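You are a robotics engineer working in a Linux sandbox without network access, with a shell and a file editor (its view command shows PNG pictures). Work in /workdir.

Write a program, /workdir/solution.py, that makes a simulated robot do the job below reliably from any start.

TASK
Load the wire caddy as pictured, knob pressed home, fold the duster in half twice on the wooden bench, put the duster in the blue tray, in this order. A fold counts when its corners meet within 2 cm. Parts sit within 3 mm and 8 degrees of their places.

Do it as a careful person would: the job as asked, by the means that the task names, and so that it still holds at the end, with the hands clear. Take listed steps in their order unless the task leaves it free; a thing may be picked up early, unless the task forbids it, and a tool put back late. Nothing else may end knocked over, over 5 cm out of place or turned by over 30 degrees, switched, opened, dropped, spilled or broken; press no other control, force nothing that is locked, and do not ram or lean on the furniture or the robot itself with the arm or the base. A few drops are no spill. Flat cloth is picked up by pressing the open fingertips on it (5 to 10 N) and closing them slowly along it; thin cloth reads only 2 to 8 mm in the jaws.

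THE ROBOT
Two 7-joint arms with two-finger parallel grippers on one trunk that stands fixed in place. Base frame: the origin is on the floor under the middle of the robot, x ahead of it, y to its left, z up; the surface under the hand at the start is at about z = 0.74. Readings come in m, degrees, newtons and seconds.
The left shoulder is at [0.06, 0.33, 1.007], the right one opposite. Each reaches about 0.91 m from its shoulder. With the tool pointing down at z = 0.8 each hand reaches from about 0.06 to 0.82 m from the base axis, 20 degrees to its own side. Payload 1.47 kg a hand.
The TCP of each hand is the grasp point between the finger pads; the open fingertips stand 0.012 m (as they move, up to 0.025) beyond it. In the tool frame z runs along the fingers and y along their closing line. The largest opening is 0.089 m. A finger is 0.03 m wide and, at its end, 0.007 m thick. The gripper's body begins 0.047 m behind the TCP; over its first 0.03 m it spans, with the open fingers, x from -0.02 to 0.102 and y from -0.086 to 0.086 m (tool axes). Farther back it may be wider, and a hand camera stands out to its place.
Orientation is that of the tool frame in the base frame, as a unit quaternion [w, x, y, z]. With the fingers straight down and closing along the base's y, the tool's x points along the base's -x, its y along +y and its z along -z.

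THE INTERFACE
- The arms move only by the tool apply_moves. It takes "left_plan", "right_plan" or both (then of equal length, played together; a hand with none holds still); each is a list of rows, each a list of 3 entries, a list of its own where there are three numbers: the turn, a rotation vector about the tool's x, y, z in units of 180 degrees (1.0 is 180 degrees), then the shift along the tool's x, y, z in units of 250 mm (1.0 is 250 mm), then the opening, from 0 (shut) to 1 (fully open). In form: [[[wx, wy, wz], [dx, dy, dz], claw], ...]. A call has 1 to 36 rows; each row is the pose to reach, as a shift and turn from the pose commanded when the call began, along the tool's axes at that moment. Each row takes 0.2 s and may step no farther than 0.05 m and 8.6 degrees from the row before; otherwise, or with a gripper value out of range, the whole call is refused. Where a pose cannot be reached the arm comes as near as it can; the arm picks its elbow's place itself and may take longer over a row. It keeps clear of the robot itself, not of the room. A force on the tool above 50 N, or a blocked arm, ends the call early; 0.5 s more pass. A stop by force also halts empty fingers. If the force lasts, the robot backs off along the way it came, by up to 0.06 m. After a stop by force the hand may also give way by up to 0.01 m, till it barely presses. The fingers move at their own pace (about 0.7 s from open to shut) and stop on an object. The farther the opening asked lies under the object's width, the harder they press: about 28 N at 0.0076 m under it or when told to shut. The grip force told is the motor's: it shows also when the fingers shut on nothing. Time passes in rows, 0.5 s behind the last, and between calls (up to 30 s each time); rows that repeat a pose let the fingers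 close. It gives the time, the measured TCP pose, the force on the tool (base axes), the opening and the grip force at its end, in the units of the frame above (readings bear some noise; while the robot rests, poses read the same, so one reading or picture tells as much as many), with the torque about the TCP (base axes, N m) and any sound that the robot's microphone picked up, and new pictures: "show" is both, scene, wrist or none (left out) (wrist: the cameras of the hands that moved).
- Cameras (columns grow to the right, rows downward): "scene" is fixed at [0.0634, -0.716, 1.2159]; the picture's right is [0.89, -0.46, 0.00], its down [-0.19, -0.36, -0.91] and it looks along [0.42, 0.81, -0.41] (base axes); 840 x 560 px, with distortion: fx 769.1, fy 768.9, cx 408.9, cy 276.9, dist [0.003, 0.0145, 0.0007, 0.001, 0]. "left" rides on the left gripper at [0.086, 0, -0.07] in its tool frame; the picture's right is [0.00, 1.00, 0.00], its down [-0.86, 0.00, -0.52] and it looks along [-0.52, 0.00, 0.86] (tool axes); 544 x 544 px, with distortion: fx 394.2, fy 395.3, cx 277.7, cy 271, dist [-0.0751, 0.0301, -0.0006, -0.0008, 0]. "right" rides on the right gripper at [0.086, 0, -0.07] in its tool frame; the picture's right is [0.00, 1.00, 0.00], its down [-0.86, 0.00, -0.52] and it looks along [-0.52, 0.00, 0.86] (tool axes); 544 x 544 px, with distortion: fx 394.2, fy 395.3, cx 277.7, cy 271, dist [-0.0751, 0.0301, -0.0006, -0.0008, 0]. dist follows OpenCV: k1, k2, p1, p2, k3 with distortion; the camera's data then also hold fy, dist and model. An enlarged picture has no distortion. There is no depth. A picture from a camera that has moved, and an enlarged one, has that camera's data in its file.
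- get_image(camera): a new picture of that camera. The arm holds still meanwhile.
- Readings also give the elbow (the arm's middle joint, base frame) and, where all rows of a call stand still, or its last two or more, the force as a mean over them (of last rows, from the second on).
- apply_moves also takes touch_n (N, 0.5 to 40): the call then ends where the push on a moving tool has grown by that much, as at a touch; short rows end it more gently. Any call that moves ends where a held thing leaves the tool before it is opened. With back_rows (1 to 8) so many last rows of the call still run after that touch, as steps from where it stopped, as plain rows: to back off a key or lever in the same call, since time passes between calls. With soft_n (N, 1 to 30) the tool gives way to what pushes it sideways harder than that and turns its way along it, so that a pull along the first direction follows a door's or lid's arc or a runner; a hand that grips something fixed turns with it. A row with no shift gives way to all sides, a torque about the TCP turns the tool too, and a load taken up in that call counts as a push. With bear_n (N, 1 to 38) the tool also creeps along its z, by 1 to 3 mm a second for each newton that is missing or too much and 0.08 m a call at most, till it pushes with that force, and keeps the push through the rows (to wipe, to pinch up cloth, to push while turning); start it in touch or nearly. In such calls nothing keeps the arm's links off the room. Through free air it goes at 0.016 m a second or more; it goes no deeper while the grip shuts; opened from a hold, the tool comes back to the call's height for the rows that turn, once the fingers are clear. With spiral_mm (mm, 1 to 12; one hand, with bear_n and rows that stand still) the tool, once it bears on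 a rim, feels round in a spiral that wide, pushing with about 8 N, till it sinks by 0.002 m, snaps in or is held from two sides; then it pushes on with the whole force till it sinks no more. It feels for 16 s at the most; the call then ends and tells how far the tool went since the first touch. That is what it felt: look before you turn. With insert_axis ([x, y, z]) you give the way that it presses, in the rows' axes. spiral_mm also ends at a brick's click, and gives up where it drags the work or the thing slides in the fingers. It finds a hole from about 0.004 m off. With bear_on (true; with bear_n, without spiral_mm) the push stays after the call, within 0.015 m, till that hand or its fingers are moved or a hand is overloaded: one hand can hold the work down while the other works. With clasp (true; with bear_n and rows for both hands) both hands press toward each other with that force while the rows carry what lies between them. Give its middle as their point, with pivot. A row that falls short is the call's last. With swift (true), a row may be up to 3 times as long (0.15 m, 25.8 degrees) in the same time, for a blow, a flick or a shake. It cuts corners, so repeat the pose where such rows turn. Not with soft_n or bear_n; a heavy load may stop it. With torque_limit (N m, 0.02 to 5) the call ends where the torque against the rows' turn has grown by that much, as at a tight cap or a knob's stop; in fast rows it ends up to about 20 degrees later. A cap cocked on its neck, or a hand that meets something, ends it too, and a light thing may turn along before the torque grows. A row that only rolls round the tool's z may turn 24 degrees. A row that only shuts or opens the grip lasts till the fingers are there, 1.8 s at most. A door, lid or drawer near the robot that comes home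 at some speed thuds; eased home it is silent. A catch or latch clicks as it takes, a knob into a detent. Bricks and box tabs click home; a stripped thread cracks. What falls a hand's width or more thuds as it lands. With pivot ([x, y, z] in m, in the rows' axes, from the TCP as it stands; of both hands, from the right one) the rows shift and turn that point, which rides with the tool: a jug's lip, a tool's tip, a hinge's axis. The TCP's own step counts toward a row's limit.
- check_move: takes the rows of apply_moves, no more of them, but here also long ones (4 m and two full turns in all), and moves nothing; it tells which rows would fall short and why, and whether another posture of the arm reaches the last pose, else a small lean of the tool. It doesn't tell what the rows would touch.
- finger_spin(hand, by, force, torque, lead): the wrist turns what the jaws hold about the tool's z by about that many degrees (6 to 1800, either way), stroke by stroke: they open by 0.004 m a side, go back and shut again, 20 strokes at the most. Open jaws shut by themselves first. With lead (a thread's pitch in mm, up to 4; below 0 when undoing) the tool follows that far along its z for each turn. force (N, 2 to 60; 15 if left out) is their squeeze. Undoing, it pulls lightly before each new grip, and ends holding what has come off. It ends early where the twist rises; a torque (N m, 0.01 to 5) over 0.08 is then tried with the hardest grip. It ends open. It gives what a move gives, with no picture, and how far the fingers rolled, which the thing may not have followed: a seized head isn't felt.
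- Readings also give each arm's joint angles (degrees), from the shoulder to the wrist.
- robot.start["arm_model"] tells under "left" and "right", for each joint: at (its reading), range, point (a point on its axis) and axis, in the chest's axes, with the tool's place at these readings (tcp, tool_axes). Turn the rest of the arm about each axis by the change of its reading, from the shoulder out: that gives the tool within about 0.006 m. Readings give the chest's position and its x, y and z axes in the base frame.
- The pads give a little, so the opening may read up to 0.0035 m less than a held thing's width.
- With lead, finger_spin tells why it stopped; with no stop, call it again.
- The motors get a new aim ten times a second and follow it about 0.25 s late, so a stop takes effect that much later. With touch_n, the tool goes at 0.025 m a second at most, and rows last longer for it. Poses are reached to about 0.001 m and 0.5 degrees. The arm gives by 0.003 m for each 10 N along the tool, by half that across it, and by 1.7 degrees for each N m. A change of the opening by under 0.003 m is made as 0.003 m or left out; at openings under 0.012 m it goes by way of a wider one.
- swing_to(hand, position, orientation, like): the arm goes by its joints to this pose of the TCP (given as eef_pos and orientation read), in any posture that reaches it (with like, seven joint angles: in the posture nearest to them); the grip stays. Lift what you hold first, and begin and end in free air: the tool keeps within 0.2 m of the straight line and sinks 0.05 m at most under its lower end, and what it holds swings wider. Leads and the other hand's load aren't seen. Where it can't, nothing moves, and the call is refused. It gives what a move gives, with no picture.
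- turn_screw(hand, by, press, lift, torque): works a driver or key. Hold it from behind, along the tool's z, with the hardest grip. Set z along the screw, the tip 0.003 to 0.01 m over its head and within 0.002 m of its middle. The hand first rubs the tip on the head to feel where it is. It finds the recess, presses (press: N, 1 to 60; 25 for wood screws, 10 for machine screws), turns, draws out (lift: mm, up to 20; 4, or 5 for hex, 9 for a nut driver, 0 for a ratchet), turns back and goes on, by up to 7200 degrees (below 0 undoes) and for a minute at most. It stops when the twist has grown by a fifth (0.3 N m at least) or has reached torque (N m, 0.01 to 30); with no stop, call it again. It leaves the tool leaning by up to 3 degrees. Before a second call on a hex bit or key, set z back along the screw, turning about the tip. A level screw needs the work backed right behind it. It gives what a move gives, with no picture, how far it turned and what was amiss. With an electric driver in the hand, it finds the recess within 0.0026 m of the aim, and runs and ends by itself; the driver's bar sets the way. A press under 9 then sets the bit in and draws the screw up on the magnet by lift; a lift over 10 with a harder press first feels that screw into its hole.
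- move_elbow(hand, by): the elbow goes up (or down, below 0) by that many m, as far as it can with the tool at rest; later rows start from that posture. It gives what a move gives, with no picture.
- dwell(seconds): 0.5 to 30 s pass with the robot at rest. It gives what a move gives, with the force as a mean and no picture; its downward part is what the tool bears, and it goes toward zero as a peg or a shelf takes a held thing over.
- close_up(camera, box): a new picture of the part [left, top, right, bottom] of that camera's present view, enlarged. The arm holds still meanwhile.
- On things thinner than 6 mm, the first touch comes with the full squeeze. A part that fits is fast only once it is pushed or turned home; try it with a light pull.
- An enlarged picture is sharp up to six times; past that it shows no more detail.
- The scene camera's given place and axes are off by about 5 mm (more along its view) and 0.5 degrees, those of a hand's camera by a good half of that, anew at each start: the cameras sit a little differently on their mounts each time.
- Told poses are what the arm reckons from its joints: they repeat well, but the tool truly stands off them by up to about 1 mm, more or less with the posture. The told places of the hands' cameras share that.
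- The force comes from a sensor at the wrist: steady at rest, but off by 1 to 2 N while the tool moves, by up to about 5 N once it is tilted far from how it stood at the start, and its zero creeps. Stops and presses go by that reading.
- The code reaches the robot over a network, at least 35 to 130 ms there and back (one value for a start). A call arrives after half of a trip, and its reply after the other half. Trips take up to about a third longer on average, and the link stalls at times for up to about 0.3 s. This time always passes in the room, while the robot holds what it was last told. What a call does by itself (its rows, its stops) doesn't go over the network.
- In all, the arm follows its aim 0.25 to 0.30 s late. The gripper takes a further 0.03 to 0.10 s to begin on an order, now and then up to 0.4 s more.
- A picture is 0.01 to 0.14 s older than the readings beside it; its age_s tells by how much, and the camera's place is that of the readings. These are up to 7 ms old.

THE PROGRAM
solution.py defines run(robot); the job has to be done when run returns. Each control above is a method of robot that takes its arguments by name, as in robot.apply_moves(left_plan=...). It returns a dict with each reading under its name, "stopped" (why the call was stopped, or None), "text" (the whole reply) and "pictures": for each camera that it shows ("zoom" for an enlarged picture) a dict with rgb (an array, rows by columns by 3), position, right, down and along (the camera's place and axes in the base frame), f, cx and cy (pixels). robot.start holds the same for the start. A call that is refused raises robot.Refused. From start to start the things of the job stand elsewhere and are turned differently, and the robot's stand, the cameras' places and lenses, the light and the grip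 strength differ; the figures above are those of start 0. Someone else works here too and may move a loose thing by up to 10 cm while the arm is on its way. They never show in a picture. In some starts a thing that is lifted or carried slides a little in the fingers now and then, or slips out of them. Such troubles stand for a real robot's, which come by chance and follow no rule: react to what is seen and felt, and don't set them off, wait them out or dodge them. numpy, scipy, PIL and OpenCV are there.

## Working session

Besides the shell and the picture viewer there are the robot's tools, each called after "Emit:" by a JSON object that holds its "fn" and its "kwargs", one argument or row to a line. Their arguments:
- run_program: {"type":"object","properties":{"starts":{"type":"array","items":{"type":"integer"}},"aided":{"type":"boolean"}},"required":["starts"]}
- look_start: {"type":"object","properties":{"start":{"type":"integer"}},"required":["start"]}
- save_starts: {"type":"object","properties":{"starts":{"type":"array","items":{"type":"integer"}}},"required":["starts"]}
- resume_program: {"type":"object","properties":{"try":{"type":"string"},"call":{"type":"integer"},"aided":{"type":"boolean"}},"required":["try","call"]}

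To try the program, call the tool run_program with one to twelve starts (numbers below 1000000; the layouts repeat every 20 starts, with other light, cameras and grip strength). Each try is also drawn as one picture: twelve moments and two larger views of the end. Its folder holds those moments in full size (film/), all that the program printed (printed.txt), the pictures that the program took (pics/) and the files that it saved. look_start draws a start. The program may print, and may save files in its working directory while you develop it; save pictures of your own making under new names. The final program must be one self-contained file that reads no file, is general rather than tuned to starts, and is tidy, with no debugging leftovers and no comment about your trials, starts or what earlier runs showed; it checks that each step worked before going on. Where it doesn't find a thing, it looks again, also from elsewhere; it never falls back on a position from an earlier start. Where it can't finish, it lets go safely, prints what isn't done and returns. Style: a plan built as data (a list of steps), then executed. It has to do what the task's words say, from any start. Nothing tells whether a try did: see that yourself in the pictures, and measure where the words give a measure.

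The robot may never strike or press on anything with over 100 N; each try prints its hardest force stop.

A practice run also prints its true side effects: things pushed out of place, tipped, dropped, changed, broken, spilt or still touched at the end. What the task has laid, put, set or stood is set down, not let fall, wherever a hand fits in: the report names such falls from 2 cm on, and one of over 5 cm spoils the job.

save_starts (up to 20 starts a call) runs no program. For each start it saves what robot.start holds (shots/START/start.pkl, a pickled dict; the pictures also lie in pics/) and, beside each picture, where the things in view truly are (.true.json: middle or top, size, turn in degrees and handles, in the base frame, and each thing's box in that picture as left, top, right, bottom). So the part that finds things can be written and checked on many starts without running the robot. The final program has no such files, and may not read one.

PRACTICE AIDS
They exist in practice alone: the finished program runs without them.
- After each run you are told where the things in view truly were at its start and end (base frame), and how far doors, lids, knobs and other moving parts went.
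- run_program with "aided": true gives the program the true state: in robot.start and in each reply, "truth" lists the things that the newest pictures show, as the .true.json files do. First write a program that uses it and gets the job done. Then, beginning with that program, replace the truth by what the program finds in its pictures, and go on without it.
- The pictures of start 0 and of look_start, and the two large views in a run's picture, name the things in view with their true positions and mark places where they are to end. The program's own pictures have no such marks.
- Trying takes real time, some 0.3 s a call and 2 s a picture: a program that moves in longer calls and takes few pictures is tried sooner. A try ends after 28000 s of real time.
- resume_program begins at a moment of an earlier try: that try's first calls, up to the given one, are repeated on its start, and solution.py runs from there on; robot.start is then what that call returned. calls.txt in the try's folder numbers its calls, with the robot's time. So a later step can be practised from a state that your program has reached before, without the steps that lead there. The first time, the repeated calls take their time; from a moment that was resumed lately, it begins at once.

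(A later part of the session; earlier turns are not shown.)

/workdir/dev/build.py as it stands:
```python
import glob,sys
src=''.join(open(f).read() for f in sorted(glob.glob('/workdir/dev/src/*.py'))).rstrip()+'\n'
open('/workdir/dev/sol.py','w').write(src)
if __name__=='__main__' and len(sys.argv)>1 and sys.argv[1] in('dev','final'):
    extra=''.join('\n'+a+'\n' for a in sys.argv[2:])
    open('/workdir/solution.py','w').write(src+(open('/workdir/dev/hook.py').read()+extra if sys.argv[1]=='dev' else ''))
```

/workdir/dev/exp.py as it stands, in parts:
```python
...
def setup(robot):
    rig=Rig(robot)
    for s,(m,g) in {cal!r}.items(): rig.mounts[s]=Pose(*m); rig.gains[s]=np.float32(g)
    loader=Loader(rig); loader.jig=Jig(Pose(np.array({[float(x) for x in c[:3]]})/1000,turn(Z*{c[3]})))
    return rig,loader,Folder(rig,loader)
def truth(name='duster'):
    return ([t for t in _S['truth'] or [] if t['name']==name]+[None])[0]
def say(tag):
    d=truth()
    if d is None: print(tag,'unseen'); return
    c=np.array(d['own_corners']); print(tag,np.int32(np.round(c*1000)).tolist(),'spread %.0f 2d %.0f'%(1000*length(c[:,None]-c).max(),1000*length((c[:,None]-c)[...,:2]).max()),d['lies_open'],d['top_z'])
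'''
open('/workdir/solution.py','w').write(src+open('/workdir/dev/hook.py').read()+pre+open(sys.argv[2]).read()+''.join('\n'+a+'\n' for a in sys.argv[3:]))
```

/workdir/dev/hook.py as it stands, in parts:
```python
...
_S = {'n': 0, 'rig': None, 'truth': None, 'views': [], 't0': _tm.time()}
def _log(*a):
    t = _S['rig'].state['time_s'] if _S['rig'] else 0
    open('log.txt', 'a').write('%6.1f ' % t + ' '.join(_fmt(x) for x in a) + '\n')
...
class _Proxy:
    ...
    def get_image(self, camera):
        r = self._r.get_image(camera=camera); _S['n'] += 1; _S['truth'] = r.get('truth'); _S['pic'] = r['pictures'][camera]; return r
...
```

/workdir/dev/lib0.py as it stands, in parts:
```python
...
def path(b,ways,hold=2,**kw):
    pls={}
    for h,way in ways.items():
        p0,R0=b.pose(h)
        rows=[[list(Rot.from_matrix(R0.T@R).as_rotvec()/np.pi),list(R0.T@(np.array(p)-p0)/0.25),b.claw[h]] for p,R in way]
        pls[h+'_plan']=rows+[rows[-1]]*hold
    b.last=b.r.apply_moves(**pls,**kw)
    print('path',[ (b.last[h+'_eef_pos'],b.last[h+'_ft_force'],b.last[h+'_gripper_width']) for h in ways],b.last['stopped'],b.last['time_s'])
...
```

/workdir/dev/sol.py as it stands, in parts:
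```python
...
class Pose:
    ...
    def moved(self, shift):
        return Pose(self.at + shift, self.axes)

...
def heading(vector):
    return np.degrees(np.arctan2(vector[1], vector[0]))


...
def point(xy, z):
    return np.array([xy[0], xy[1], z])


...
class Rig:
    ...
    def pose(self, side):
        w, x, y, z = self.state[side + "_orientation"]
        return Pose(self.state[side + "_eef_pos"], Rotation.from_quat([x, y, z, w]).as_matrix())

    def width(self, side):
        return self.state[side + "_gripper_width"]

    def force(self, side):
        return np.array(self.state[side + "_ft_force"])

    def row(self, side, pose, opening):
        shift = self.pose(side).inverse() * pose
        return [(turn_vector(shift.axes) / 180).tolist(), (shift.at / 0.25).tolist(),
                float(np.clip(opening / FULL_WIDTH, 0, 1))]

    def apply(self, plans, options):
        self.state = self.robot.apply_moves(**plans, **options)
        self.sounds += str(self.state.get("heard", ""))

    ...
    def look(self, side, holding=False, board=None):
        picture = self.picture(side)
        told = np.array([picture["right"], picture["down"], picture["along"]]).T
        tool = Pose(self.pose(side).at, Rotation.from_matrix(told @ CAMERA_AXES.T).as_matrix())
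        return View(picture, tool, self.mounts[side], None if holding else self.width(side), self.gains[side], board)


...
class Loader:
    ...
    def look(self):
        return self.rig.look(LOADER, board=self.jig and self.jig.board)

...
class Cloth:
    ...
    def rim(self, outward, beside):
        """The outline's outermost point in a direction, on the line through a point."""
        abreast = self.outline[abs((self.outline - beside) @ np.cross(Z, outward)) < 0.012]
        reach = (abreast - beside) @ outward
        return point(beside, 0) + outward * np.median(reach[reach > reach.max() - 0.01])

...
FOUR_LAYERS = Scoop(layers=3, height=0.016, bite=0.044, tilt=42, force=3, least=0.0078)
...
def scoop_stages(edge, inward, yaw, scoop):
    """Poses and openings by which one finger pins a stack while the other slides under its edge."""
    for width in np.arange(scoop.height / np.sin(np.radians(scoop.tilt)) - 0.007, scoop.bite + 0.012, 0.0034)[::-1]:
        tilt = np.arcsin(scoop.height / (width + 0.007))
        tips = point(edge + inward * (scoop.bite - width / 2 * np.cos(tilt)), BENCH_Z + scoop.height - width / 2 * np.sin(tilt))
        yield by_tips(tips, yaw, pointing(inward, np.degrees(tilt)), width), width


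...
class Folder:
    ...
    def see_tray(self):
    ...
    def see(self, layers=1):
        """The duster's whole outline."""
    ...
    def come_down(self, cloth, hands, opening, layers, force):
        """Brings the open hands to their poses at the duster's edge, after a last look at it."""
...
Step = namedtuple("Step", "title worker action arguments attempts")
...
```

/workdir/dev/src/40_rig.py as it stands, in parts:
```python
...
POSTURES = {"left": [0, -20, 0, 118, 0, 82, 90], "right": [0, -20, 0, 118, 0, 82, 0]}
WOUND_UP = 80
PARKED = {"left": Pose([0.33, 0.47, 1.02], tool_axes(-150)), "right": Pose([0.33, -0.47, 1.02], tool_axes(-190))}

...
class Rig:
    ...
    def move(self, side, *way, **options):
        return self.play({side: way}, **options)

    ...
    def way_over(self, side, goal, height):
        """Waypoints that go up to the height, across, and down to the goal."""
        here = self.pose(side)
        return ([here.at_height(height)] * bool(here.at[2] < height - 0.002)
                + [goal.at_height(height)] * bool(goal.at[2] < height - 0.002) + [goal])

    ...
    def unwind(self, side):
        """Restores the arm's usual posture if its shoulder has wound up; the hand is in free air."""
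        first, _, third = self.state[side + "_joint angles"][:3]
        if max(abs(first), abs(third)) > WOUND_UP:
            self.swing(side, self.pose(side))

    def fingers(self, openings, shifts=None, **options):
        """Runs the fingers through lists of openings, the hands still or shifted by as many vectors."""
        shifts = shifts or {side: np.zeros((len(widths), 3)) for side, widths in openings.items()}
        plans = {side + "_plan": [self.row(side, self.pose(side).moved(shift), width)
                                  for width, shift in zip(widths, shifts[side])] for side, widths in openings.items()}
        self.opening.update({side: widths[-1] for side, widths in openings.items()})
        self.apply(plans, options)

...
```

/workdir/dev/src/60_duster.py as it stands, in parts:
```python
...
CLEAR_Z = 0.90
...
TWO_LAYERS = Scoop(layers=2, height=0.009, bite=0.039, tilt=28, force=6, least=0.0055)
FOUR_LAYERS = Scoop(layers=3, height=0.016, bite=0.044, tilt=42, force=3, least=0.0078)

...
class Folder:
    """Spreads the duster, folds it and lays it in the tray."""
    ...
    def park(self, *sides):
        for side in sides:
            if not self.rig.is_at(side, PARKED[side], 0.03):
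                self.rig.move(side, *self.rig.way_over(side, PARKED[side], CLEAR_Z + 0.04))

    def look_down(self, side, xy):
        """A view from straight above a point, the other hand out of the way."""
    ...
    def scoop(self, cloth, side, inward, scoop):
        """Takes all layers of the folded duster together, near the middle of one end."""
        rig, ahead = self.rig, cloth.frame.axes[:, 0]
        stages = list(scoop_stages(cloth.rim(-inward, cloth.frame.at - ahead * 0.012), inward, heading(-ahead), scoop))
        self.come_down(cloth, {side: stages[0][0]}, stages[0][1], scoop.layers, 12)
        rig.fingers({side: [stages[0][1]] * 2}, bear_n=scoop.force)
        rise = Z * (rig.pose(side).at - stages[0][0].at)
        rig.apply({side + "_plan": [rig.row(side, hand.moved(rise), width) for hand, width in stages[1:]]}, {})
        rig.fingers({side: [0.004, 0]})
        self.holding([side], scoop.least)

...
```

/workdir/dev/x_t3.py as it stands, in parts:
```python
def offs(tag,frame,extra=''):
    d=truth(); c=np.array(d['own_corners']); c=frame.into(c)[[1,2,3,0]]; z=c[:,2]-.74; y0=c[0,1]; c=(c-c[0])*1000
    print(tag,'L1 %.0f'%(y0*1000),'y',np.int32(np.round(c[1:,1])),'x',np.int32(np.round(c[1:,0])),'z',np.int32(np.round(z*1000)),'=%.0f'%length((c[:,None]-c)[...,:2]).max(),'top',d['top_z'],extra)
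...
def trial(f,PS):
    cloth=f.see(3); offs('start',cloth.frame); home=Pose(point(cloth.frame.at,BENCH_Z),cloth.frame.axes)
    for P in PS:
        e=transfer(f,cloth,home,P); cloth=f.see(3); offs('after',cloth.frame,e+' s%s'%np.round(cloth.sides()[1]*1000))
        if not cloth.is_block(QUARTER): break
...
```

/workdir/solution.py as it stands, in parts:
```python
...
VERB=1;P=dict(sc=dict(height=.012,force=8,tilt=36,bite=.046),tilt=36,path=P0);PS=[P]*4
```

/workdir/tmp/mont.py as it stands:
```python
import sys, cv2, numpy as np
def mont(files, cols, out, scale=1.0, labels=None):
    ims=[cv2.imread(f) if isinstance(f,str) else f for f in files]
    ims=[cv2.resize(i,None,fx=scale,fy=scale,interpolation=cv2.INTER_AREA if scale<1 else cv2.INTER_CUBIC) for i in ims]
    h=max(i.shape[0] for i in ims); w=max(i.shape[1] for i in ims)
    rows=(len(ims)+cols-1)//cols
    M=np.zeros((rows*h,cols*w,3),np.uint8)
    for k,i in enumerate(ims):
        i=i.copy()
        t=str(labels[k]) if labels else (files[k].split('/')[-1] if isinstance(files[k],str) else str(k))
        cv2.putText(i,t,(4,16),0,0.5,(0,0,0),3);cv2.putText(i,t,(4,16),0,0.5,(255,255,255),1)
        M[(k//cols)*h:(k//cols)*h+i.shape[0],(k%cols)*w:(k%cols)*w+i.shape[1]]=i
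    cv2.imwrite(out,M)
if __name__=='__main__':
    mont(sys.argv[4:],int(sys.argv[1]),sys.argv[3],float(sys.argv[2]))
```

```bash
cd /workdir/dev; python3 - <<'E'
p='src/40_rig.py'; s=open(p).read()
s=s.replace('''        first, _, third = self.state[side + "_joint angles"][:3]
        if max(abs(first), abs(third)) > WOUND_UP:
''','''        if not SHOULDER_RANGE[0] < self.state[side + "_joint angles"][0] < SHOULDER_RANGE[1]:
''')
s=s.replace('WOUND_UP = 80\n','SHOULDER_RANGE = (-80, 45)\n')
open(p,'w').write(s)
p='src/60_duster.py'; s=open(p).read()
s=s.replace('''                self.rig.move(side, *self.rig.way_over(side, PARKED[side], CLEAR_Z + 0.04))
''','''                self.rig.move(side, *self.rig.way_over(side, PARKED[side], CLEAR_Z + 0.04))
                self.rig.unwind(side)
''')
s=s.replace("height=0.016, bite=0.044, tilt=42, force=3, least=0.0078","height=0.012, bite=0.046, tilt=36, force=8, least=0.0078")
s=s.replace("rig.fingers({side: [stages[0][1]] * 2}, bear_n=scoop.force)","rig.fingers({side: [stages[0][1]] * 3}, bear_n=scoop.force)")
open(p,'w').write(s)
open('x_m5.py','w').write(open('x_t3.py').read()+'''
def truth(name='duster'):
    return ([t for t in _S['truth'] or [] if t['name']==name]+[None])[0]
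def print(*a): _log('TR',*a)
ROUNDS=4; VERB=0
def more(self):
    k=int(abs(self.rig.mounts['left'].at[0])*1e6)%len(VARS); _log('VARIANT',str(k)); trial(self,VARS[k])
Folder.more=more
one=lambda s,n=2: s._replace(attempts=n)
PLAN=PLAN[:1]+[one(s) for s in PLAN[10:13]]+[Step('more','folder','more',(),1)]+[one(s,1) for s in PLAN[13:]]
''')
E
python3 build.py dev "$(cat x_m5.py)" "VARS=[[dict(sc={},tilt=36,path=P0)]*2,[dict(sc={},off=.022,tilt=36,path=P0)]*2]"
```

```text
(no output)
```

Emit:
{"fn": "run_program", "kwargs": {
  "starts": [120,121,122,123,125,126,129,133,134,136,137,139],
  "aided": true
}}

```text
start 120: the program ran to its end; ended at 240 s after 117 calls; force stops 0; side effects: none; picture: runs/025_start120/film.png
truly, at the start (base frame, m): wire reel middle [0.408, 0.529, 0.763], turned -90.0 degrees; wire reel middle [0.424, 0.344, 0.763], turned -171.0 degrees; wire reel middle [0.281, 0.517, 0.76], turned -162.0 degrees; wire reel middle [0.398, 0.469, 0.763], turned -7.0 degrees; wire reel middle [0.321, 0.338, 0.763], turned 103.0 degrees; wire reel middle [0.328, 0.445, 0.763], turned -90.0 degrees; top bar middle [0.469, 0.467, 0.758], turned -90.0 degrees; knob middle [0.355, 0.397, 0.759], turned -98.0 degrees; duster middle [0.46, 0.151, 0.758], its own corners [[0.4, 0.165, 0.743], [0.442, 0.083, 0.743], [0.553, 0.069, 0.743], [0.481, 0.3, 0.746]], 44% lying open; wooden bench top [0.645, 0.165, 0.74], turned -90.0 degrees; blue tray top [0.39, -0.197, 0.744], turned -88.0 degrees; wire caddy board middle [0.44, 0.445, 0.748], turned -90.0 degrees; wire caddy middle [0.545, 0.445, 0.793], turned -90.0 degrees; red plug middle [0.519, 0.626, 0.746], turned -1.0 degrees; red plug middle [0.561, 0.626, 0.746], turned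 -179.0 degrees; blue tray middle [0.39, -0.197, 0.752], turned -88.0 degrees
truly, at the end (base frame, m): wire reel middle [0.408, 0.529, 0.763], turned -90.0 degrees; wire reel middle [0.424, 0.344, 0.763], turned -171.0 degrees; wire reel middle [0.281, 0.517, 0.76], turned -162.0 degrees; wire reel middle [0.398, 0.469, 0.763], turned -7.0 degrees; wire reel middle [0.321, 0.338, 0.763], turned 103.0 degrees; wire reel middle [0.328, 0.445, 0.763], turned -90.0 degrees; top bar middle [0.469, 0.467, 0.758], turned -90.0 degrees; knob middle [0.355, 0.397, 0.759], turned -98.0 degrees; duster middle [0.387, -0.191, 0.756], its own corners [[0.323, -0.251, 0.763], [0.326, -0.239, 0.747], [0.328, -0.258, 0.747], [0.325, -0.261, 0.752]], 26% lying open; wooden bench top [0.645, 0.165, 0.74], turned -90.0 degrees; blue tray top [0.39, -0.197, 0.744], turned -88.0 degrees; wire caddy board middle [0.44, 0.445, 0.748], turned -90.0 degrees; wire caddy middle [0.545, 0.445, 0.793], turned -90.0 degrees; red plug middle [0.519, 0.626, 0.746], turned -1.0 degrees; red plug middle [0.561, 0.626, 0.746], turned -179.0 degrees; blue tray middle [0.39, -0.197, 0.752], turned -88.0 degrees

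start 121: the program ran to its end; ended at 227 s after 115 calls; force stops 0; side effects: none; picture: runs/025_start121/film.png
truly, at the start (base frame, m): wire reel middle [0.408, 0.429, 0.763], turned -90.0 degrees; wire reel middle [0.449, 0.491, 0.759], turned -2.0 degrees; wire reel middle [0.279, 0.463, 0.759], turned -16.0 degrees; wire reel middle [0.408, 0.345, 0.763], turned -90.0 degrees; wire reel middle [0.373, 0.247, 0.763], turned 178.0 degrees; wire reel middle [0.299, 0.364, 0.763], turned 95.0 degrees; top bar middle [0.469, 0.367, 0.758], turned -90.0 degrees; knob middle [0.365, 0.489, 0.75], turned 2.0 degrees; duster middle [0.46, 0.051, 0.758], its own corners [[0.4, 0.065, 0.743], [0.442, -0.017, 0.743], [0.553, -0.031, 0.743], [0.481, 0.2, 0.746]], 44% lying open; wooden bench top [0.645, 0.065, 0.74], turned -90.0 degrees; wire caddy leaflet middle [0.707, 0.031, 0.873], turned -90.0 degrees; red plug middle [0.519, 0.526, 0.746], turned -1.0 degrees; wire caddy board middle [0.44, 0.345, 0.748], turned -90.0 degrees; red plug middle [0.561, 0.526, 0.746], turned -179.0 degrees; wire caddy middle [0.545, 0.345, 0.793], turned -90.0 degrees; red lead middle [0.54, 0.608, 0.743]
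truly, at the end (base frame, m): wire reel middle [0.408, 0.429, 0.763], turned -90.0 degrees; wire reel middle [0.449, 0.491, 0.759], turned -2.0 degrees; wire reel middle [0.279, 0.463, 0.759], turned -16.0 degrees; wire reel middle [0.408, 0.345, 0.763], turned -90.0 degrees; wire reel middle [0.373, 0.247, 0.763], turned 178.0 degrees; wire reel middle [0.299, 0.364, 0.763], turned 95.0 degrees; top bar middle [0.469, 0.367, 0.758], turned -90.0 degrees; knob middle [0.365, 0.489, 0.75], turned 2.0 degrees; duster middle [0.397, -0.295, 0.757], its own corners [[0.333, -0.354, 0.764], [0.34, -0.341, 0.747], [0.342, -0.362, 0.747], [0.335, -0.363, 0.753]], 28% lying open; blue tray top [0.398, -0.299, 0.744], turned -88.0 degrees; wire caddy board middle [0.44, 0.345, 0.748], turned -90.0 degrees; blue tray middle [0.398, -0.299, 0.752], turned -88.0 degrees; red plug middle [0.519, 0.526, 0.746], turned -1.0 degrees; wire caddy middle [0.545, 0.345, 0.793], turned -90.0 degrees; red plug middle [0.561, 0.526, 0.746], turned -179.0 degrees; red lead middle [0.54, 0.608, 0.743]

start 122: the program ran to its end; ended at 233 s after 116 calls; force stops 0; side effects: none; picture: runs/025_start122/film.png
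truly, at the start (base frame, m): wire reel middle [0.493, 0.552, 0.763], turned 86.0 degrees; wire reel middle [0.492, 0.314, 0.763], turned -177.0 degrees; wire reel middle [0.428, 0.529, 0.763], turned -90.0 degrees; wire reel middle [0.508, 0.445, 0.763], turned -90.0 degrees; wire reel middle [0.383, 0.305, 0.76], turned 54.0 degrees; wire reel middle [0.433, 0.409, 0.763], turned 26.0 degrees; top bar middle [0.569, 0.467, 0.758], turned -90.0 degrees; knob middle [0.564, 0.361, 0.759], turned -54.0 degrees; duster middle [0.56, 0.151, 0.758], its own corners [[0.5, 0.165, 0.743], [0.542, 0.083, 0.743], [0.653, 0.069, 0.743], [0.581, 0.3, 0.746]], 44% lying open; wooden bench top [0.745, 0.165, 0.74], turned -90.0 degrees; blue tray top [0.508, -0.216, 0.744], turned -90.0 degrees; wire caddy board middle [0.54, 0.445, 0.748], turned -90.0 degrees; wire caddy middle [0.645, 0.445, 0.793], turned -90.0 degrees; red plug middle [0.619, 0.626, 0.746], turned -1.0 degrees; red plug middle [0.661, 0.626, 0.746], turned -179.0 degrees
truly, at the end (base frame, m): wire reel middle [0.493, 0.552, 0.763], turned 86.0 degrees; wire reel middle [0.492, 0.314, 0.763], turned -177.0 degrees; wire reel middle [0.428, 0.529, 0.763], turned -90.0 degrees; wire reel middle [0.508, 0.445, 0.763], turned -90.0 degrees; wire reel middle [0.383, 0.305, 0.76], turned 54.0 degrees; wire reel middle [0.433, 0.409, 0.763], turned 26.0 degrees; top bar middle [0.569, 0.467, 0.758], turned -90.0 degrees; knob middle [0.564, 0.361, 0.759], turned -54.0 degrees; duster middle [0.502, -0.213, 0.756], its own corners [[0.439, -0.268, 0.767], [0.434, -0.269, 0.748], [0.44, -0.281, 0.751], [0.44, -0.28, 0.762]], 27% lying open; wooden bench top [0.745, 0.165, 0.74], turned -90.0 degrees;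 blue tray top [0.508, -0.216, 0.744], turned -90.0 degrees; wire caddy board middle [0.54, 0.445, 0.748], turned -90.0 degrees; wire caddy middle [0.645, 0.445, 0.793], turned -90.0 degrees; blue tray middle [0.508, -0.216, 0.752], turned -90.0 degrees; red plug middle [0.619, 0.626, 0.746], turned -1.0 degrees

start 123: the program ran to its end; ended at 241 s after 116 calls; force stops 0; side effects: none; picture: runs/025_start123/film.png
truly, at the start (base frame, m): wire reel middle [0.463, 0.492, 0.763], turned 175.0 degrees; wire reel middle [0.508, 0.311, 0.763], turned -90.0 degrees; wire reel middle [0.379, 0.515, 0.759], turned 121.0 degrees; wire reel middle [0.508, 0.395, 0.763], turned -90.0 degrees; wire reel middle [0.432, 0.283, 0.763], turned -178.0 degrees; wire reel middle [0.381, 0.372, 0.76], turned 90.0 degrees; top bar middle [0.569, 0.417, 0.758], turned -90.0 degrees; knob middle [0.381, 0.433, 0.75], turned -89.0 degrees; duster middle [0.56, 0.101, 0.758], its own corners [[0.5, 0.115, 0.743], [0.542, 0.033, 0.743], [0.653, 0.019, 0.743], [0.581, 0.25, 0.746]], 44% lying open; wooden bench top [0.745, 0.115, 0.74], turned -90.0 degrees; blue tray top [0.481, -0.267, 0.744], turned -93.0 degrees; wire caddy board middle [0.54, 0.395, 0.748], turned -90.0 degrees; wire caddy middle [0.645, 0.395, 0.793], turned -90.0 degrees; red plug middle [0.619, 0.576, 0.746], turned -1.0 degrees; wire caddy leaflet middle [0.825, 0.08, 0.873], turned -87.0 degrees; red plug middle [0.661, 0.576, 0.746], turned -179.0 degrees
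truly, at the end (base frame, m): wire reel middle [0.463, 0.492, 0.763], turned 175.0 degrees; wire reel middle [0.508, 0.311, 0.763], turned -90.0 degrees; wire reel middle [0.379, 0.515, 0.759], turned 121.0 degrees; wire reel middle [0.508, 0.395, 0.763], turned -90.0 degrees; wire reel middle [0.432, 0.283, 0.763], turned -178.0 degrees; wire reel middle [0.381, 0.372, 0.76], turned 90.0 degrees; top bar middle [0.569, 0.417, 0.758], turned -90.0 degrees; knob middle [0.381, 0.433, 0.75], turned -89.0 degrees; duster middle [0.481, -0.262, 0.756], its own corners [[0.409, -0.309, 0.765], [0.412, -0.313, 0.747], [0.418, -0.327, 0.751], [0.41, -0.322, 0.758]], 27% lying open; wooden bench top [0.745, 0.115, 0.74], turned -90.0 degrees; blue tray top [0.481, -0.267, 0.744], turned -93.0 degrees; wire caddy board middle [0.54, 0.395, 0.748], turned -90.0 degrees; blue tray middle [0.481, -0.267, 0.752], turned -93.0 degrees; red plug middle [0.619, 0.576, 0.746], turned -1.0 degrees; wire caddy middle [0.645, 0.395, 0.793], turned -90.0 degrees; red plug middle [0.661, 0.576, 0.746], turned -179.0 degrees

start 125: the program ran to its end; ended at 242 s after 127 calls; force stops 0; side effects: none; picture: runs/025_start125/film.png
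truly, at the start (base frame, m): wire reel middle [0.489, 0.395, 0.763], turned -171.0 degrees; wire reel middle [0.508, 0.211, 0.763], turned -90.0 degrees; wire reel middle [0.404, 0.44, 0.76], turned -73.0 degrees; wire reel middle [0.498, 0.294, 0.763], turned 123.0 degrees; wire reel middle [0.415, 0.181, 0.763], turned -24.0 degrees; wire reel middle [0.409, 0.292, 0.763], turned -76.0 degrees; top bar middle [0.569, 0.317, 0.758], turned -90.0 degrees; knob middle [0.534, 0.151, 0.748], turned -110.0 degrees; duster middle [0.56, 0.001, 0.758], its own corners [[0.5, 0.015, 0.743], [0.542, -0.067, 0.743], [0.653, -0.081, 0.743], [0.581, 0.15, 0.746]], 44% lying open; wooden bench top [0.745, 0.015, 0.74], turned -90.0 degrees; blue tray top [0.494, -0.341, 0.744], turned -97.0 degrees; wire caddy board middle [0.54, 0.295, 0.748], turned -90.0 degrees; red plug middle [0.619, 0.476, 0.746], turned -1.0 degrees; wire caddy middle [0.645, 0.295, 0.793], turned -90.0 degrees; red plug middle [0.661, 0.476, 0.746], turned -179.0 degrees; black plug middle [0.694, 0.476, 0.746], turned -1.0 degrees
truly, at the end (base frame, m): wire reel middle [0.489, 0.395, 0.763], turned -171.0 degrees; wire reel middle [0.508, 0.211, 0.763], turned -90.0 degrees; wire reel middle [0.404, 0.44, 0.76], turned -73.0 degrees; wire reel middle [0.498, 0.294, 0.763], turned 123.0 degrees; wire reel middle [0.415, 0.181, 0.763], turned -24.0 degrees; wire reel middle [0.409, 0.292, 0.763], turned -76.0 degrees; top bar middle [0.569, 0.317, 0.758], turned -90.0 degrees; knob middle [0.534, 0.151, 0.748], turned -110.0 degrees; duster middle [0.495, -0.336, 0.756], its own corners [[0.423, -0.38, 0.764], [0.426, -0.39, 0.747], [0.425, -0.397, 0.752], [0.425, -0.395, 0.761]], 27% lying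 open; wooden bench top [0.745, 0.015, 0.74], turned -90.0 degrees; blue tray top [0.494, -0.341, 0.744], turned -97.0 degrees; blue tray middle [0.494, -0.341, 0.752], turned -97.0 degrees; wire caddy board middle [0.54, 0.295, 0.748], turned -90.0 degrees; red plug middle [0.619, 0.476, 0.746], turned -1.0 degrees; red lead middle [0.64, 0.558, 0.743]; red plug middle [0.661, 0.476, 0.746], turned -179.0 degrees

start 126: the program ran to its end; ended at 256 s after 118 calls; force stops 0; side effects: none; picture: runs/025_start126/film.png
truly, at the start (base frame, m): wire reel middle [0.408, 0.529, 0.763], turned -90.0 degrees; wire reel middle [0.432, 0.345, 0.763], turned -145.0 degrees; wire reel middle [0.343, 0.588, 0.76], turned -42.0 degrees; wire reel middle [0.408, 0.445, 0.763], turned -90.0 degrees; wire reel middle [0.299, 0.357, 0.763], turned 57.0 degrees; wire reel middle [0.317, 0.469, 0.763], turned -100.0 degrees; top bar middle [0.469, 0.467, 0.758], turned -90.0 degrees; knob middle [0.522, 0.316, 0.759], turned 46.0 degrees; duster middle [0.46, 0.151, 0.758], its own corners [[0.4, 0.165, 0.743], [0.442, 0.083, 0.743], [0.553, 0.069, 0.743], [0.481, 0.3, 0.746]], 44% lying open; wooden bench top [0.645, 0.165, 0.74], turned -90.0 degrees; blue tray top [0.383, -0.193, 0.744], turned -92.0 degrees; wire caddy board middle [0.44, 0.445, 0.748], turned -90.0 degrees; blue tray middle [0.383, -0.193, 0.752], turned -92.0 degrees; wire caddy middle [0.545, 0.445, 0.793], turned -90.0 degrees; wire caddy leaflet middle [0.716, 0.169, 0.873], turned -93.0 degrees; red plug middle [0.519, 0.626, 0.746], turned -1.0 degrees
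truly, at the end (base frame, m): wire reel middle [0.408, 0.529, 0.763], turned -90.0 degrees; wire reel middle [0.432, 0.345, 0.763], turned -145.0 degrees; wire reel middle [0.343, 0.588, 0.76], turned -42.0 degrees; wire reel middle [0.408, 0.445, 0.763], turned -90.0 degrees; wire reel middle [0.299, 0.357, 0.763], turned 57.0 degrees; wire reel middle [0.317, 0.469, 0.763], turned -100.0 degrees; top bar middle [0.469, 0.467, 0.758], turned -90.0 degrees; knob middle [0.522, 0.316, 0.759], turned 46.0 degrees; duster middle [0.378, -0.187, 0.756], its own corners [[0.315, -0.239, 0.766], [0.308, -0.242, 0.748], [0.312, -0.251, 0.752], [0.313, -0.253, 0.758]], 27% lying open; wooden bench top [0.645, 0.165, 0.74], turned -90.0 degrees; blue tray top [0.383, -0.193, 0.744], turned -92.0 degrees; wire caddy board middle [0.44, 0.445, 0.748], turned -90.0 degrees; wire caddy middle [0.545, 0.445, 0.793], turned -90.0 degrees; red plug middle [0.519, 0.626, 0.746], turned -1.0 degrees; red plug middle [0.561, 0.626, 0.746], turned -179.0 degrees; blue tray middle [0.383, -0.193, 0.752], turned -92.0 degrees

start 129: the program ran to its end; ended at 241 s after 114 calls; force stops 0; side effects: none; picture: runs/025_start129/film.png
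truly, at the start (base frame, m): wire reel middle [0.437, 0.402, 0.763], turned -177.0 degrees; wire reel middle [0.458, 0.211, 0.763], turned -90.0 degrees; wire reel middle [0.366, 0.177, 0.763], turned 5.0 degrees; wire reel middle [0.458, 0.295, 0.763], turned -90.0 degrees; wire reel middle [0.523, 0.179, 0.763], turned 102.0 degrees; wire reel middle [0.33, 0.297, 0.76], turned 25.0 degrees; top bar middle [0.519, 0.317, 0.758], turned -90.0 degrees; knob middle [0.505, 0.422, 0.759], turned 176.0 degrees; duster middle [0.51, 0.001, 0.758], its own corners [[0.45, 0.015, 0.743], [0.492, -0.067, 0.743], [0.603, -0.081, 0.743], [0.531, 0.15, 0.746]], 44% lying open; wooden bench top [0.695, 0.015, 0.74], turned -90.0 degrees; blue tray top [0.436, -0.348, 0.744], turned -90.0 degrees; wire caddy board middle [0.49, 0.295, 0.748], turned -90.0 degrees; wire caddy middle [0.595, 0.295, 0.793], turned -90.0 degrees; wire caddy leaflet middle [0.773, -0.01, 0.873], turned -90.0 degrees; blue tray middle [0.436, -0.348, 0.752], turned -90.0 degrees; red plug middle [0.569, 0.476, 0.746], turned -1.0 degrees
truly, at the end (base frame, m): wire reel middle [0.458, 0.211, 0.763], turned -90.0 degrees; wire reel middle [0.366, 0.177, 0.763], turned 5.0 degrees; wire reel middle [0.523, 0.179, 0.763], turned 102.0 degrees; duster middle [0.431, -0.342, 0.756], its own corners [[0.367, -0.395, 0.767], [0.366, -0.401, 0.747], [0.368, -0.409, 0.751], [0.366, -0.408, 0.761]], 26% lying open; wooden bench top [0.695, 0.015, 0.74], turned -90.0 degrees; blue tray top [0.436, -0.347, 0.744], turned -90.0 degrees; blue tray middle [0.436, -0.347, 0.752], turned -90.0 degrees; wire caddy board middle [0.49, 0.295, 0.748], turned -90.0 degrees; wire caddy middle [0.595, 0.295,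 0.793], turned -90.0 degrees

start 133: the program ran to its end; ended at 289 s after 129 calls; force stops 0; side effects: none; picture: runs/025_start133/film.png
truly, at the start (base frame, m): wire reel middle [0.44, 0.487, 0.763], turned 103.0 degrees; wire reel middle [0.445, 0.281, 0.763], turned -180.0 degrees; wire reel middle [0.38, 0.263, 0.763], turned -171.0 degrees; wire reel middle [0.458, 0.395, 0.763], turned -90.0 degrees; wire reel middle [0.351, 0.335, 0.763], turned -176.0 degrees; wire reel middle [0.344, 0.404, 0.763], turned 12.0 degrees; top bar middle [0.519, 0.417, 0.758], turned -90.0 degrees; knob middle [0.471, 0.329, 0.759], turned 116.0 degrees; duster middle [0.51, 0.101, 0.758], its own corners [[0.45, 0.115, 0.743], [0.492, 0.033, 0.743], [0.603, 0.019, 0.743], [0.531, 0.25, 0.746]], 44% lying open; wooden bench top [0.695, 0.115, 0.74], turned -90.0 degrees; blue tray top [0.441, -0.257, 0.744], turned -87.0 degrees; wire caddy board middle [0.49, 0.395, 0.748], turned -90.0 degrees; red plug middle [0.569, 0.576, 0.746], turned -1.0 degrees; wire caddy middle [0.595, 0.395, 0.793], turned -90.0 degrees; red plug middle [0.611, 0.576, 0.746], turned -179.0 degrees; black plug middle [0.644, 0.576, 0.746], turned -1.0 degrees
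truly, at the end (base frame, m): wire reel middle [0.44, 0.487, 0.763], turned 103.0 degrees; wire reel middle [0.445, 0.281, 0.763], turned -180.0 degrees; wire reel middle [0.38, 0.264, 0.763], turned -171.0 degrees; wire reel middle [0.458, 0.395, 0.763], turned -90.0 degrees; wire reel middle [0.351, 0.335, 0.763], turned -176.0 degrees; wire reel middle [0.344, 0.404, 0.763], turned 12.0 degrees; top bar middle [0.519, 0.417, 0.758], turned -90.0 degrees; knob middle [0.471, 0.329, 0.759], turned 116.0 degrees; duster middle [0.445, -0.24, 0.759], its own corners [[0.377, -0.299, 0.762], [0.391, -0.285, 0.747], [0.382, -0.305, 0.747], [0.38, -0.306, 0.753]], 26% lying open; wooden bench top [0.695, 0.115, 0.74], turned -90.0 degrees; blue tray top [0.441, -0.257, 0.744], turned -87.0 degrees; wire caddy board middle [0.49, 0.395, 0.748], turned -90.0 degrees; blue tray middle [0.441, -0.257, 0.752], turned -87.0 degrees; red plug middle [0.569, 0.576, 0.746], turned -1.0 degrees; wire caddy middle [0.595, 0.395, 0.793], turned -90.0 degrees; red plug middle [0.611, 0.576, 0.746], turned -179.0 degrees

start 134: the program ran to its end; ended at 280 s after 129 calls; force stops 0; side effects: none; picture: runs/025_start134/film.png
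truly, at the start (base frame, m): wire reel middle [0.458, 0.429, 0.763], turned -90.0 degrees; wire reel middle [0.458, 0.261, 0.763], turned -90.0 degrees; wire reel middle [0.524, 0.225, 0.763], turned 174.0 degrees; wire reel middle [0.458, 0.345, 0.763], turned -90.0 degrees; wire reel middle [0.36, 0.247, 0.763], turned -124.0 degrees; wire reel middle [0.379, 0.396, 0.763], turned 151.0 degrees; top bar middle [0.519, 0.367, 0.758], turned -90.0 degrees; knob middle [0.472, 0.505, 0.75], turned 12.0 degrees; duster middle [0.51, 0.051, 0.758], its own corners [[0.45, 0.065, 0.743], [0.492, -0.017, 0.743], [0.603, -0.031, 0.743], [0.531, 0.2, 0.746]], 44% lying open; wooden bench top [0.695, 0.065, 0.74], turned -90.0 degrees; blue tray top [0.422, -0.309, 0.744], turned -90.0 degrees; wire caddy board middle [0.49, 0.345, 0.748], turned -90.0 degrees; wire caddy leaflet middle [0.763, 0.07, 0.873], turned -90.0 degrees; wire caddy middle [0.595, 0.345, 0.793], turned -90.0 degrees; blue tray middle [0.422, -0.309, 0.752], turned -90.0 degrees
truly, at the end (base frame, m): wire reel middle [0.458, 0.261, 0.763], turned -90.0 degrees; wire reel middle [0.524, 0.225, 0.763], turned 174.0 degrees; wire reel middle [0.36, 0.247, 0.763], turned -124.0 degrees; duster middle [0.423, -0.3, 0.756], its own corners [[0.357, -0.36, 0.762], [0.35, -0.333, 0.748], [0.36, -0.366, 0.747], [0.357, -0.368, 0.752]], 28% lying open; blue tray top [0.422, -0.309, 0.744], turned -90.0 degrees; blue tray middle [0.422, -0.309, 0.752], turned -90.0 degrees; wire caddy board middle [0.49, 0.345, 0.748], turned -90.0 degrees

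start 136: the program ran to its end; ended at 243 s after 115 calls; force stops 0; side effects: none; picture: runs/025_start136/film.png
truly, at the start (base frame, m): wire reel middle [0.413, 0.399, 0.763], turned 27.0 degrees; wire reel middle [0.408, 0.211, 0.763], turned -90.0 degrees; wire reel middle [0.296, 0.421, 0.763], turned 31.0 degrees; wire reel middle [0.408, 0.295, 0.763], turned -90.0 degrees; wire reel middle [0.299, 0.178, 0.763], turned 179.0 degrees; wire reel middle [0.304, 0.275, 0.763], turned 57.0 degrees; top bar middle [0.469, 0.317, 0.758], turned -90.0 degrees; knob middle [0.469, 0.187, 0.759], turned -90.0 degrees; duster middle [0.46, 0.001, 0.758], its own corners [[0.4, 0.015, 0.743], [0.442, -0.067, 0.743], [0.553, -0.081, 0.743], [0.481, 0.15, 0.746]], 44% lying open; wooden bench top [0.645, 0.015, 0.74], turned -90.0 degrees; blue tray top [0.404, -0.377, 0.744], turned -90.0 degrees; red plug middle [0.519, 0.476, 0.746], turned -1.0 degrees; red plug middle [0.561, 0.476, 0.746], turned -179.0 degrees; black plug middle [0.594, 0.476, 0.746], turned -1.0 degrees; wire caddy middle [0.545, 0.295, 0.793], turned -90.0 degrees; red lead middle [0.54, 0.558, 0.743]
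truly, at the end (base frame, m): wire reel middle [0.413, 0.399, 0.763], turned 27.0 degrees; wire reel middle [0.408, 0.211, 0.763], turned -90.0 degrees; wire reel middle [0.296, 0.421, 0.763], turned 31.0 degrees; wire reel middle [0.408, 0.295, 0.763], turned -90.0 degrees; wire reel middle [0.299, 0.178, 0.763], turned 179.0 degrees; wire reel middle [0.304, 0.275, 0.763], turned 57.0 degrees; top bar middle [0.469, 0.317, 0.758], turned -90.0 degrees; knob middle [0.469, 0.187, 0.759], turned -90.0 degrees; duster middle [0.405, -0.373, 0.756], its own corners [[0.336, -0.424, 0.766], [0.338, -0.427, 0.747], [0.345, -0.44, 0.751], [0.34, -0.437, 0.76]], 27% lying open; wooden bench top [0.645, 0.015, 0.74], turned -90.0 degrees; blue tray top [0.404, -0.377, 0.744], turned -90.0 degrees; blue tray middle [0.404, -0.377, 0.752], turned -90.0 degrees; red plug middle [0.519, 0.476, 0.746], turned -1.0 degrees; wire caddy board middle [0.44, 0.295, 0.748], turned -90.0 degrees; red plug middle [0.561, 0.476, 0.746], turned -179.0 degrees; red lead middle [0.54, 0.558, 0.743]

start 137: the program ran to its end; ended at 238 s after 117 calls; force stops 0; side effects: none; picture: runs/025_start137/film.png
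truly, at the start (base frame, m): wire reel middle [0.458, 0.479, 0.763], turned -90.0 degrees; wire reel middle [0.458, 0.311, 0.763], turned -90.0 degrees; wire reel middle [0.393, 0.492, 0.763], turned 8.0 degrees; wire reel middle [0.458, 0.395, 0.763], turned -90.0 degrees; wire reel middle [0.362, 0.276, 0.763], turned -57.0 degrees; wire reel middle [0.372, 0.422, 0.763], turned -177.0 degrees; top bar middle [0.519, 0.417, 0.758], turned -90.0 degrees; knob middle [0.41, 0.377, 0.759], turned -175.0 degrees; duster middle [0.51, 0.101, 0.758], its own corners [[0.45, 0.115, 0.743], [0.492, 0.033, 0.743], [0.603, 0.019, 0.743], [0.531, 0.25, 0.746]], 44% lying open; wooden bench top [0.695, 0.115, 0.74], turned -90.0 degrees; blue tray top [0.445, -0.254, 0.744], turned -90.0 degrees; wire caddy board middle [0.49, 0.395, 0.748], turned -90.0 degrees; wire caddy middle [0.595, 0.395, 0.793], turned -90.0 degrees; blue tray middle [0.445, -0.254, 0.752], turned -90.0 degrees; wire caddy leaflet middle [0.772, 0.147, 0.873], turned -89.0 degrees; red plug middle [0.569, 0.576, 0.746], turned -1.0 degrees
truly, at the end (base frame, m): wire reel middle [0.458, 0.479, 0.763], turned -90.0 degrees; wire reel middle [0.458, 0.311, 0.763], turned -90.0 degrees; wire reel middle [0.393, 0.492, 0.763], turned 8.0 degrees; wire reel middle [0.458, 0.395, 0.763], turned -90.0 degrees; wire reel middle [0.362, 0.276, 0.763], turned -57.0 degrees; wire reel middle [0.372, 0.422, 0.763], turned -177.0 degrees; top bar middle [0.519, 0.417, 0.758], turned -90.0 degrees; knob middle [0.41, 0.377, 0.759], turned -175.0 degrees; duster middle [0.443, -0.246, 0.757], its own corners [[0.379, -0.301, 0.765], [0.372, -0.298, 0.747], [0.38, -0.313, 0.75], [0.38, -0.314, 0.756]],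 26% lying open; wooden bench top [0.695, 0.115, 0.74], turned -90.0 degrees; blue tray top [0.445, -0.254, 0.744], turned -90.0 degrees; wire caddy board middle [0.49, 0.395, 0.748], turned -90.0 degrees; blue tray middle [0.445, -0.254, 0.752], turned -90.0 degrees; red plug middle [0.569, 0.576, 0.746], turned -1.0 degrees; wire caddy middle [0.595, 0.395, 0.793], turned -90.0 degrees; red plug middle [0.611, 0.576, 0.746], turned -179.0 degrees

start 139: the program ran to its end; ended at 250 s after 117 calls; force stops 0; side effects: none; picture: runs/025_start139/film.png
truly, at the start (base frame, m): wire reel middle [0.508, 0.529, 0.763], turned -90.0 degrees; wire reel middle [0.494, 0.346, 0.763], turned -52.0 degrees; wire reel middle [0.404, 0.561, 0.763], turned -5.0 degrees; wire reel middle [0.48, 0.459, 0.763], turned 161.0 degrees; wire reel middle [0.427, 0.385, 0.763], turned 79.0 degrees; wire reel middle [0.399, 0.461, 0.763], turned 36.0 degrees; top bar middle [0.569, 0.467, 0.758], turned -90.0 degrees; knob middle [0.513, 0.603, 0.75], turned -1.0 degrees; duster middle [0.56, 0.151, 0.758], its own corners [[0.5, 0.165, 0.743], [0.542, 0.083, 0.743], [0.653, 0.069, 0.743], [0.581, 0.3, 0.746]], 44% lying open; wooden bench top [0.745, 0.165, 0.74], turned -90.0 degrees; blue tray top [0.49, -0.195, 0.744], turned -97.0 degrees; wire caddy board middle [0.54, 0.445, 0.748], turned -90.0 degrees; blue tray middle [0.49, -0.195, 0.752], turned -97.0 degrees; red plug middle [0.619, 0.626, 0.746], turned -1.0 degrees
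truly, at the end (base frame, m): wire reel middle [0.508, 0.529, 0.763], turned -90.0 degrees; wire reel middle [0.494, 0.346, 0.763], turned -52.0 degrees; wire reel middle [0.48, 0.459, 0.763], turned 161.0 degrees; wire reel middle [0.427, 0.385, 0.763], turned 79.0 degrees; wire reel middle [0.399, 0.461, 0.763], turned 36.0 degrees; top bar middle [0.569, 0.467, 0.758], turned -90.0 degrees; knob middle [0.513, 0.603, 0.75], turned -1.0 degrees; duster middle [0.489, -0.189, 0.756], its own corners [[0.415, -0.234, 0.765], [0.418, -0.237, 0.747], [0.421, -0.249, 0.751], [0.418, -0.248, 0.759]], 26% lying open; wooden bench top [0.745, 0.165, 0.74], turned -90.0 degrees; blue tray top [0.49, -0.195, 0.744], turned -97.0 degrees; wire caddy board middle [0.54, 0.445, 0.748], turned -90.0 degrees; wire caddy middle [0.645, 0.445, 0.793], turned -90.0 degrees; blue tray middle [0.49, -0.195, 0.752], turned -97.0 degrees; red plug middle [0.619, 0.626, 0.746], turned -1.0 degrees
```

```bash
cd /workdir/dev; python3 qs.py '025*' | sed 's/ x[0-9]* s[0-9/]*//g'; for s in 120 133 134 121; do grep -h " TR after" ../runs/025_start$s/log.txt | cut -c17-130; done;  grep -ho 'J[-0-9,]*' ../runs/025*/log.txt | tr -d J | awk -F, '{m=$1<0?-$1:$1; h[int(m/20)*20]++} END{for(k in h) print k,h[k]}' | sort -n | tr '\n' ';'
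```

```text
120 SW SW H13 w7.5 0 SW Q[-11 -15  -2] =15 | Q[-15 -17  -5] =17 | Q[-15 -17  -5] =17 | w10.8 Q[-19 -22 -12] =22 | 
121 H10 w10.8 0 SW Q[-14 -14  -3] =16 | Q[-14 -13  -2] =16 | Q[-14 -13  -2] =16 | w12.5 Q[-21 -22 -13] =23 | 
122 SW H9 w9.5 0 Q[-5 -5  8] =13 | SW Q[-11 -10   3] =14 | Q[-11 -10   3] =14 | w12.5 Q[-12 -11   1] =13 | 
123 SW H11 w10.0 1 Q[-8 -3  7] =17 | SW Q[-10  -7   5] =18 | Q[-10  -7   5] =18 | w12.5 Q[-13  -9   4] =20 | 
125 SW SW H7 w9.2 0 SW Q[-3 -2 12] =16 | Q[-5 -3 11] =17 | Q[-5 -3 11] =17 | w12.8 Q[-7 -5 10] =17 | SW 
126 SW H14 w7.1 0 SW Q[-7 -9  2] =11 | SW Q[ -8 -10   3] =13 | Q[ -8 -10   3] =13 | w12.8 SW Q[ -9 -11   3] =14 | 
129 H13 w7.6 0 Q[-7 -8  4] =12 | Q[-7 -7  5] =12 | Q[-7 -7  5] =12 | w12.9 Q[-8 -7  6] =14 | 
133 SW H11 w10.4 1 Q[-16 -19  -6] =19 | SW Q[-25 -26 -14] =26 | Q[-25 -26 -14] =26 | w12.8 Q[-21 -22 -15] =24 | 
134 H11 w7.2 1 Q[-19 -22 -10] =22 | Q[-23 -25 -14] =26 | Q[-23 -25 -14] =26 | w11.2 SW Q[-32 -34 -26] =36 | 
136 SW H13 w8.0 0 Q[-7 -7  4] =13 | Q[-9 -8  4] =15 | Q[-9 -8  4] =15 | w12.0 Q[-12 -10   3] =18 | 
137 SW H13 w7.7 1 Q[-5 -6  5] =11 | SW Q[-10 -11   2] =13 | Q[-10 -11   2] =13 | w12.1 Q[-15 -16  -3] =18 | 
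139 SW H8 w8.8 1 SW Q[-3 -1 13] =17 | SW Q[-7 -6  8] =17 | Q[-7 -6  8] =17 | w11.6 Q[-11 -11   3] =16 | 
L1 -54 y [-11, -15, -2] x [-1, -2, -3] z [3, 5, 15, 22] =15 top 0.772 rise 0.0 F7.7 w9.9 9.6 s[135. 144.]
L1 -53 y [-15, -17, -5] x [-2, -3, -5] z [3, 3, 10, 20] =17 top 0.772 rise 0.0 F8.3 w11.1 10.8 s[135. 144.]
L1 -51 y [-16, -19, -6] x [-4, -3, -3] z [3, 5, 16, 22] =19 top 0.77 rise -0.2 F8.0 w11.2 10.0 s[135. 145.]
L1 -46 y [-25, -26, -14] x [2, 1, -1] z [3, 3, 9, 19] =26 top 0.772 rise -0.1 F8.1 w12.4 12.0 s[137. 148.]
L1 -51 y [-19, -22, -10] x [1, 1, 3] z [3, 3, 9, 22] =22 top 0.772 rise 0.1 F7.2 w12.0 11.2 s[136. 147.]
L1 -48 y [-23, -25, -14] x [6, 5, 6] z [3, 3, 8, 19] =26 top 0.773 rise 0.1 F6.7 w11.2 10.3 s[136. 148.]
L1 -56 y [-14, -14, -3] x [-1, -7, -7] z [3, 6, 17, 23] =16 top 0.771 rise 0.1 F9.5 w9.7 9.7 s[135. 143.]
L1 -57 y [-14, -13, -2] x [-4, -10, -10] z [3, 4, 11, 21] =16 top 0.77 rise 0.5 F7.7 w12.5 11.6 s[135. 142.]
0 498;20 474;40 135;60 74;80 21;100 13;120 13;140 5;160 4;
```

```bash
cd /workdir/dev; grep -h " TR start" ../runs/025*/log.txt | cut -c17-90; for s in 120 133 134 121; do t=$(grep "STEP more" ../runs/025_start$s/log.txt | awk '{print $1}'); echo $s $(grep " $t s" ../runs/025_start$s/calls.txt); done
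cat > x_t4.py <<'E'
def shot(rig,p,name,half=42):
    pic=rig.robot.start['pictures']['scene'] if 'scene' in rig.robot.start.get('pictures',{}) else _S.setdefault('sc',None) or rig.robot.get_image(camera='scene')['pictures']['scene']
    _S['sc']=pic; d=p-pic['position']; u=pic['cx']+pic['f']*(d@pic['right'])/(d@pic['along']); v=pic['cy']+pic['f']*(d@pic['down'])/(d@pic['along'])
    r=rig.robot.close_up(camera='scene',box=[int(u-half*1.5),int(v-half),int(u+half*1.5),int(v+half)])
    cv2.imwrite(name+'.png',r['pictures']['zoom']['rgb'][...,::-1])
def run(robot):
    rig,loader,f=setup(robot); _S['cloth']=1; f.see_tray(); cloth=f.see(3); offs('start',cloth.frame)
    sc=FOUR_LAYERS._replace(**SC); off=0.012; side='right'
    ahead,inward=cloth.frame.axes[:,0],cloth.frame.axes[:,1]; edge=cloth.rim(-inward, cloth.frame.at - ahead * off)
    stages = list(scoop_stages(edge, inward, heading(-ahead), sc)); p=point(edge+inward*0.02,0.765)
    f.come_down(cloth, {side: stages[0][0]}, stages[0][1], sc.layers, 14)
    rig.fingers({side: [stages[0][1]] * 3}, bear_n=sc.force)
    rise = Z * (rig.pose(side).at - stages[0][0].at)
    n=len(stages); cuts=[1,n-9,n-7,n-5,n-3,n]
    for k,(a,b) in enumerate(zip(cuts,cuts[1:])):
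        rig.apply({side + "_plan": [rig.row(side, hand.moved(rise), width) for hand, width in stages[a:b]]}, {}); shot(rig,p,'z%d'%k); print(k,rig.width(side),rig.force(side))
    rig.fingers({side: [0.004, 0]}); shot(rig,p,'z5'); rig.look(side); offs('grip',cloth.frame,rig.width(side))
    rig.move(side,rig.pose(side).moved([0,0.01,0.025]),step=0.01); shot(rig,p+Z*0.01,'z6')
    rig.move(side,rig.pose(side).moved([0,0.02,0.035]),step=0.01); shot(rig,p+[0,.02,0.04],'z7');  rig.look(side); offs('up',cloth.frame,rig.width(side))
E
cat > zm.py <<'E'
import sys,glob,cv2; sys.path.insert(0,'/workdir/tmp')
from mont import mont
fs=sorted(glob.glob('/workdir/runs/'+sys.argv[1]+'/z*.png'))
mont([cv2.resize(cv2.imread(f),(450,300),interpolation=cv2.INTER_AREA) for f in fs],4,'/workdir/tmp/a.png',1,[f[-6:-4] for f in fs])
E
python3 exp.py 025_start134 x_t3.py "$(cat x_t4.py)" "SC={}"
```

```text
L1 -58 y [-5, -8, 3] x [0, 0, 3] z [3, 9, 19, 24] =11 top 0.772 
L1 -65 y [-2, -3, 7] x [-3, -5, -3] z [4, 9, 19, 25] =10 top 0.771 
L1 -62 y [0, -3, 10] x [-3, 0, 4] z [4, 9, 21, 24] =13 top 0.773 
L1 -63 y [-2, -2, 7] x [-1, -5, -4] z [4, 10, 18, 24] =9 top 0.771 
L1 -68 y [2, 2, 15] x [-5, -6, -7] z [4, 8, 19, 22] =17 top 0.772 
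L1 -62 y [-4, -6, 3] x [-2, 0, 8] z [3, 8, 21, 23] =12 top 0.772 
L1 -57 y [-6, -9, 1] x [2, 0, 7] z [3, 8, 21, 24] =12 top 0.772 
L1 -59 y [-5, -8, 4] x [0, 1, 4] z [5, 11, 21, 24] =12 top 0.773 
L1 -60 y [-5, -8, 2] x [0, 1, 6] z [4, 9, 21, 25] =11 top 0.772 
L1 -62 y [-2, -3, 6] x [1, -2, -1] z [3, 9, 18, 24] =9 top 0.77 
L1 -63 y [-3, -6, 4] x [-3, -2, 1] z [3, 9, 21, 25] =10 top 0.772 
L1 -68 y [1, 0, 14] x [-3, -4, -4] z [4, 10, 20, 25] =15 top 0.772 
120 59 125.7 s apply_moves
133 71 166.2 s apply_moves
134 71 163.4 s apply_moves
121 57 117.7 s apply_moves
```

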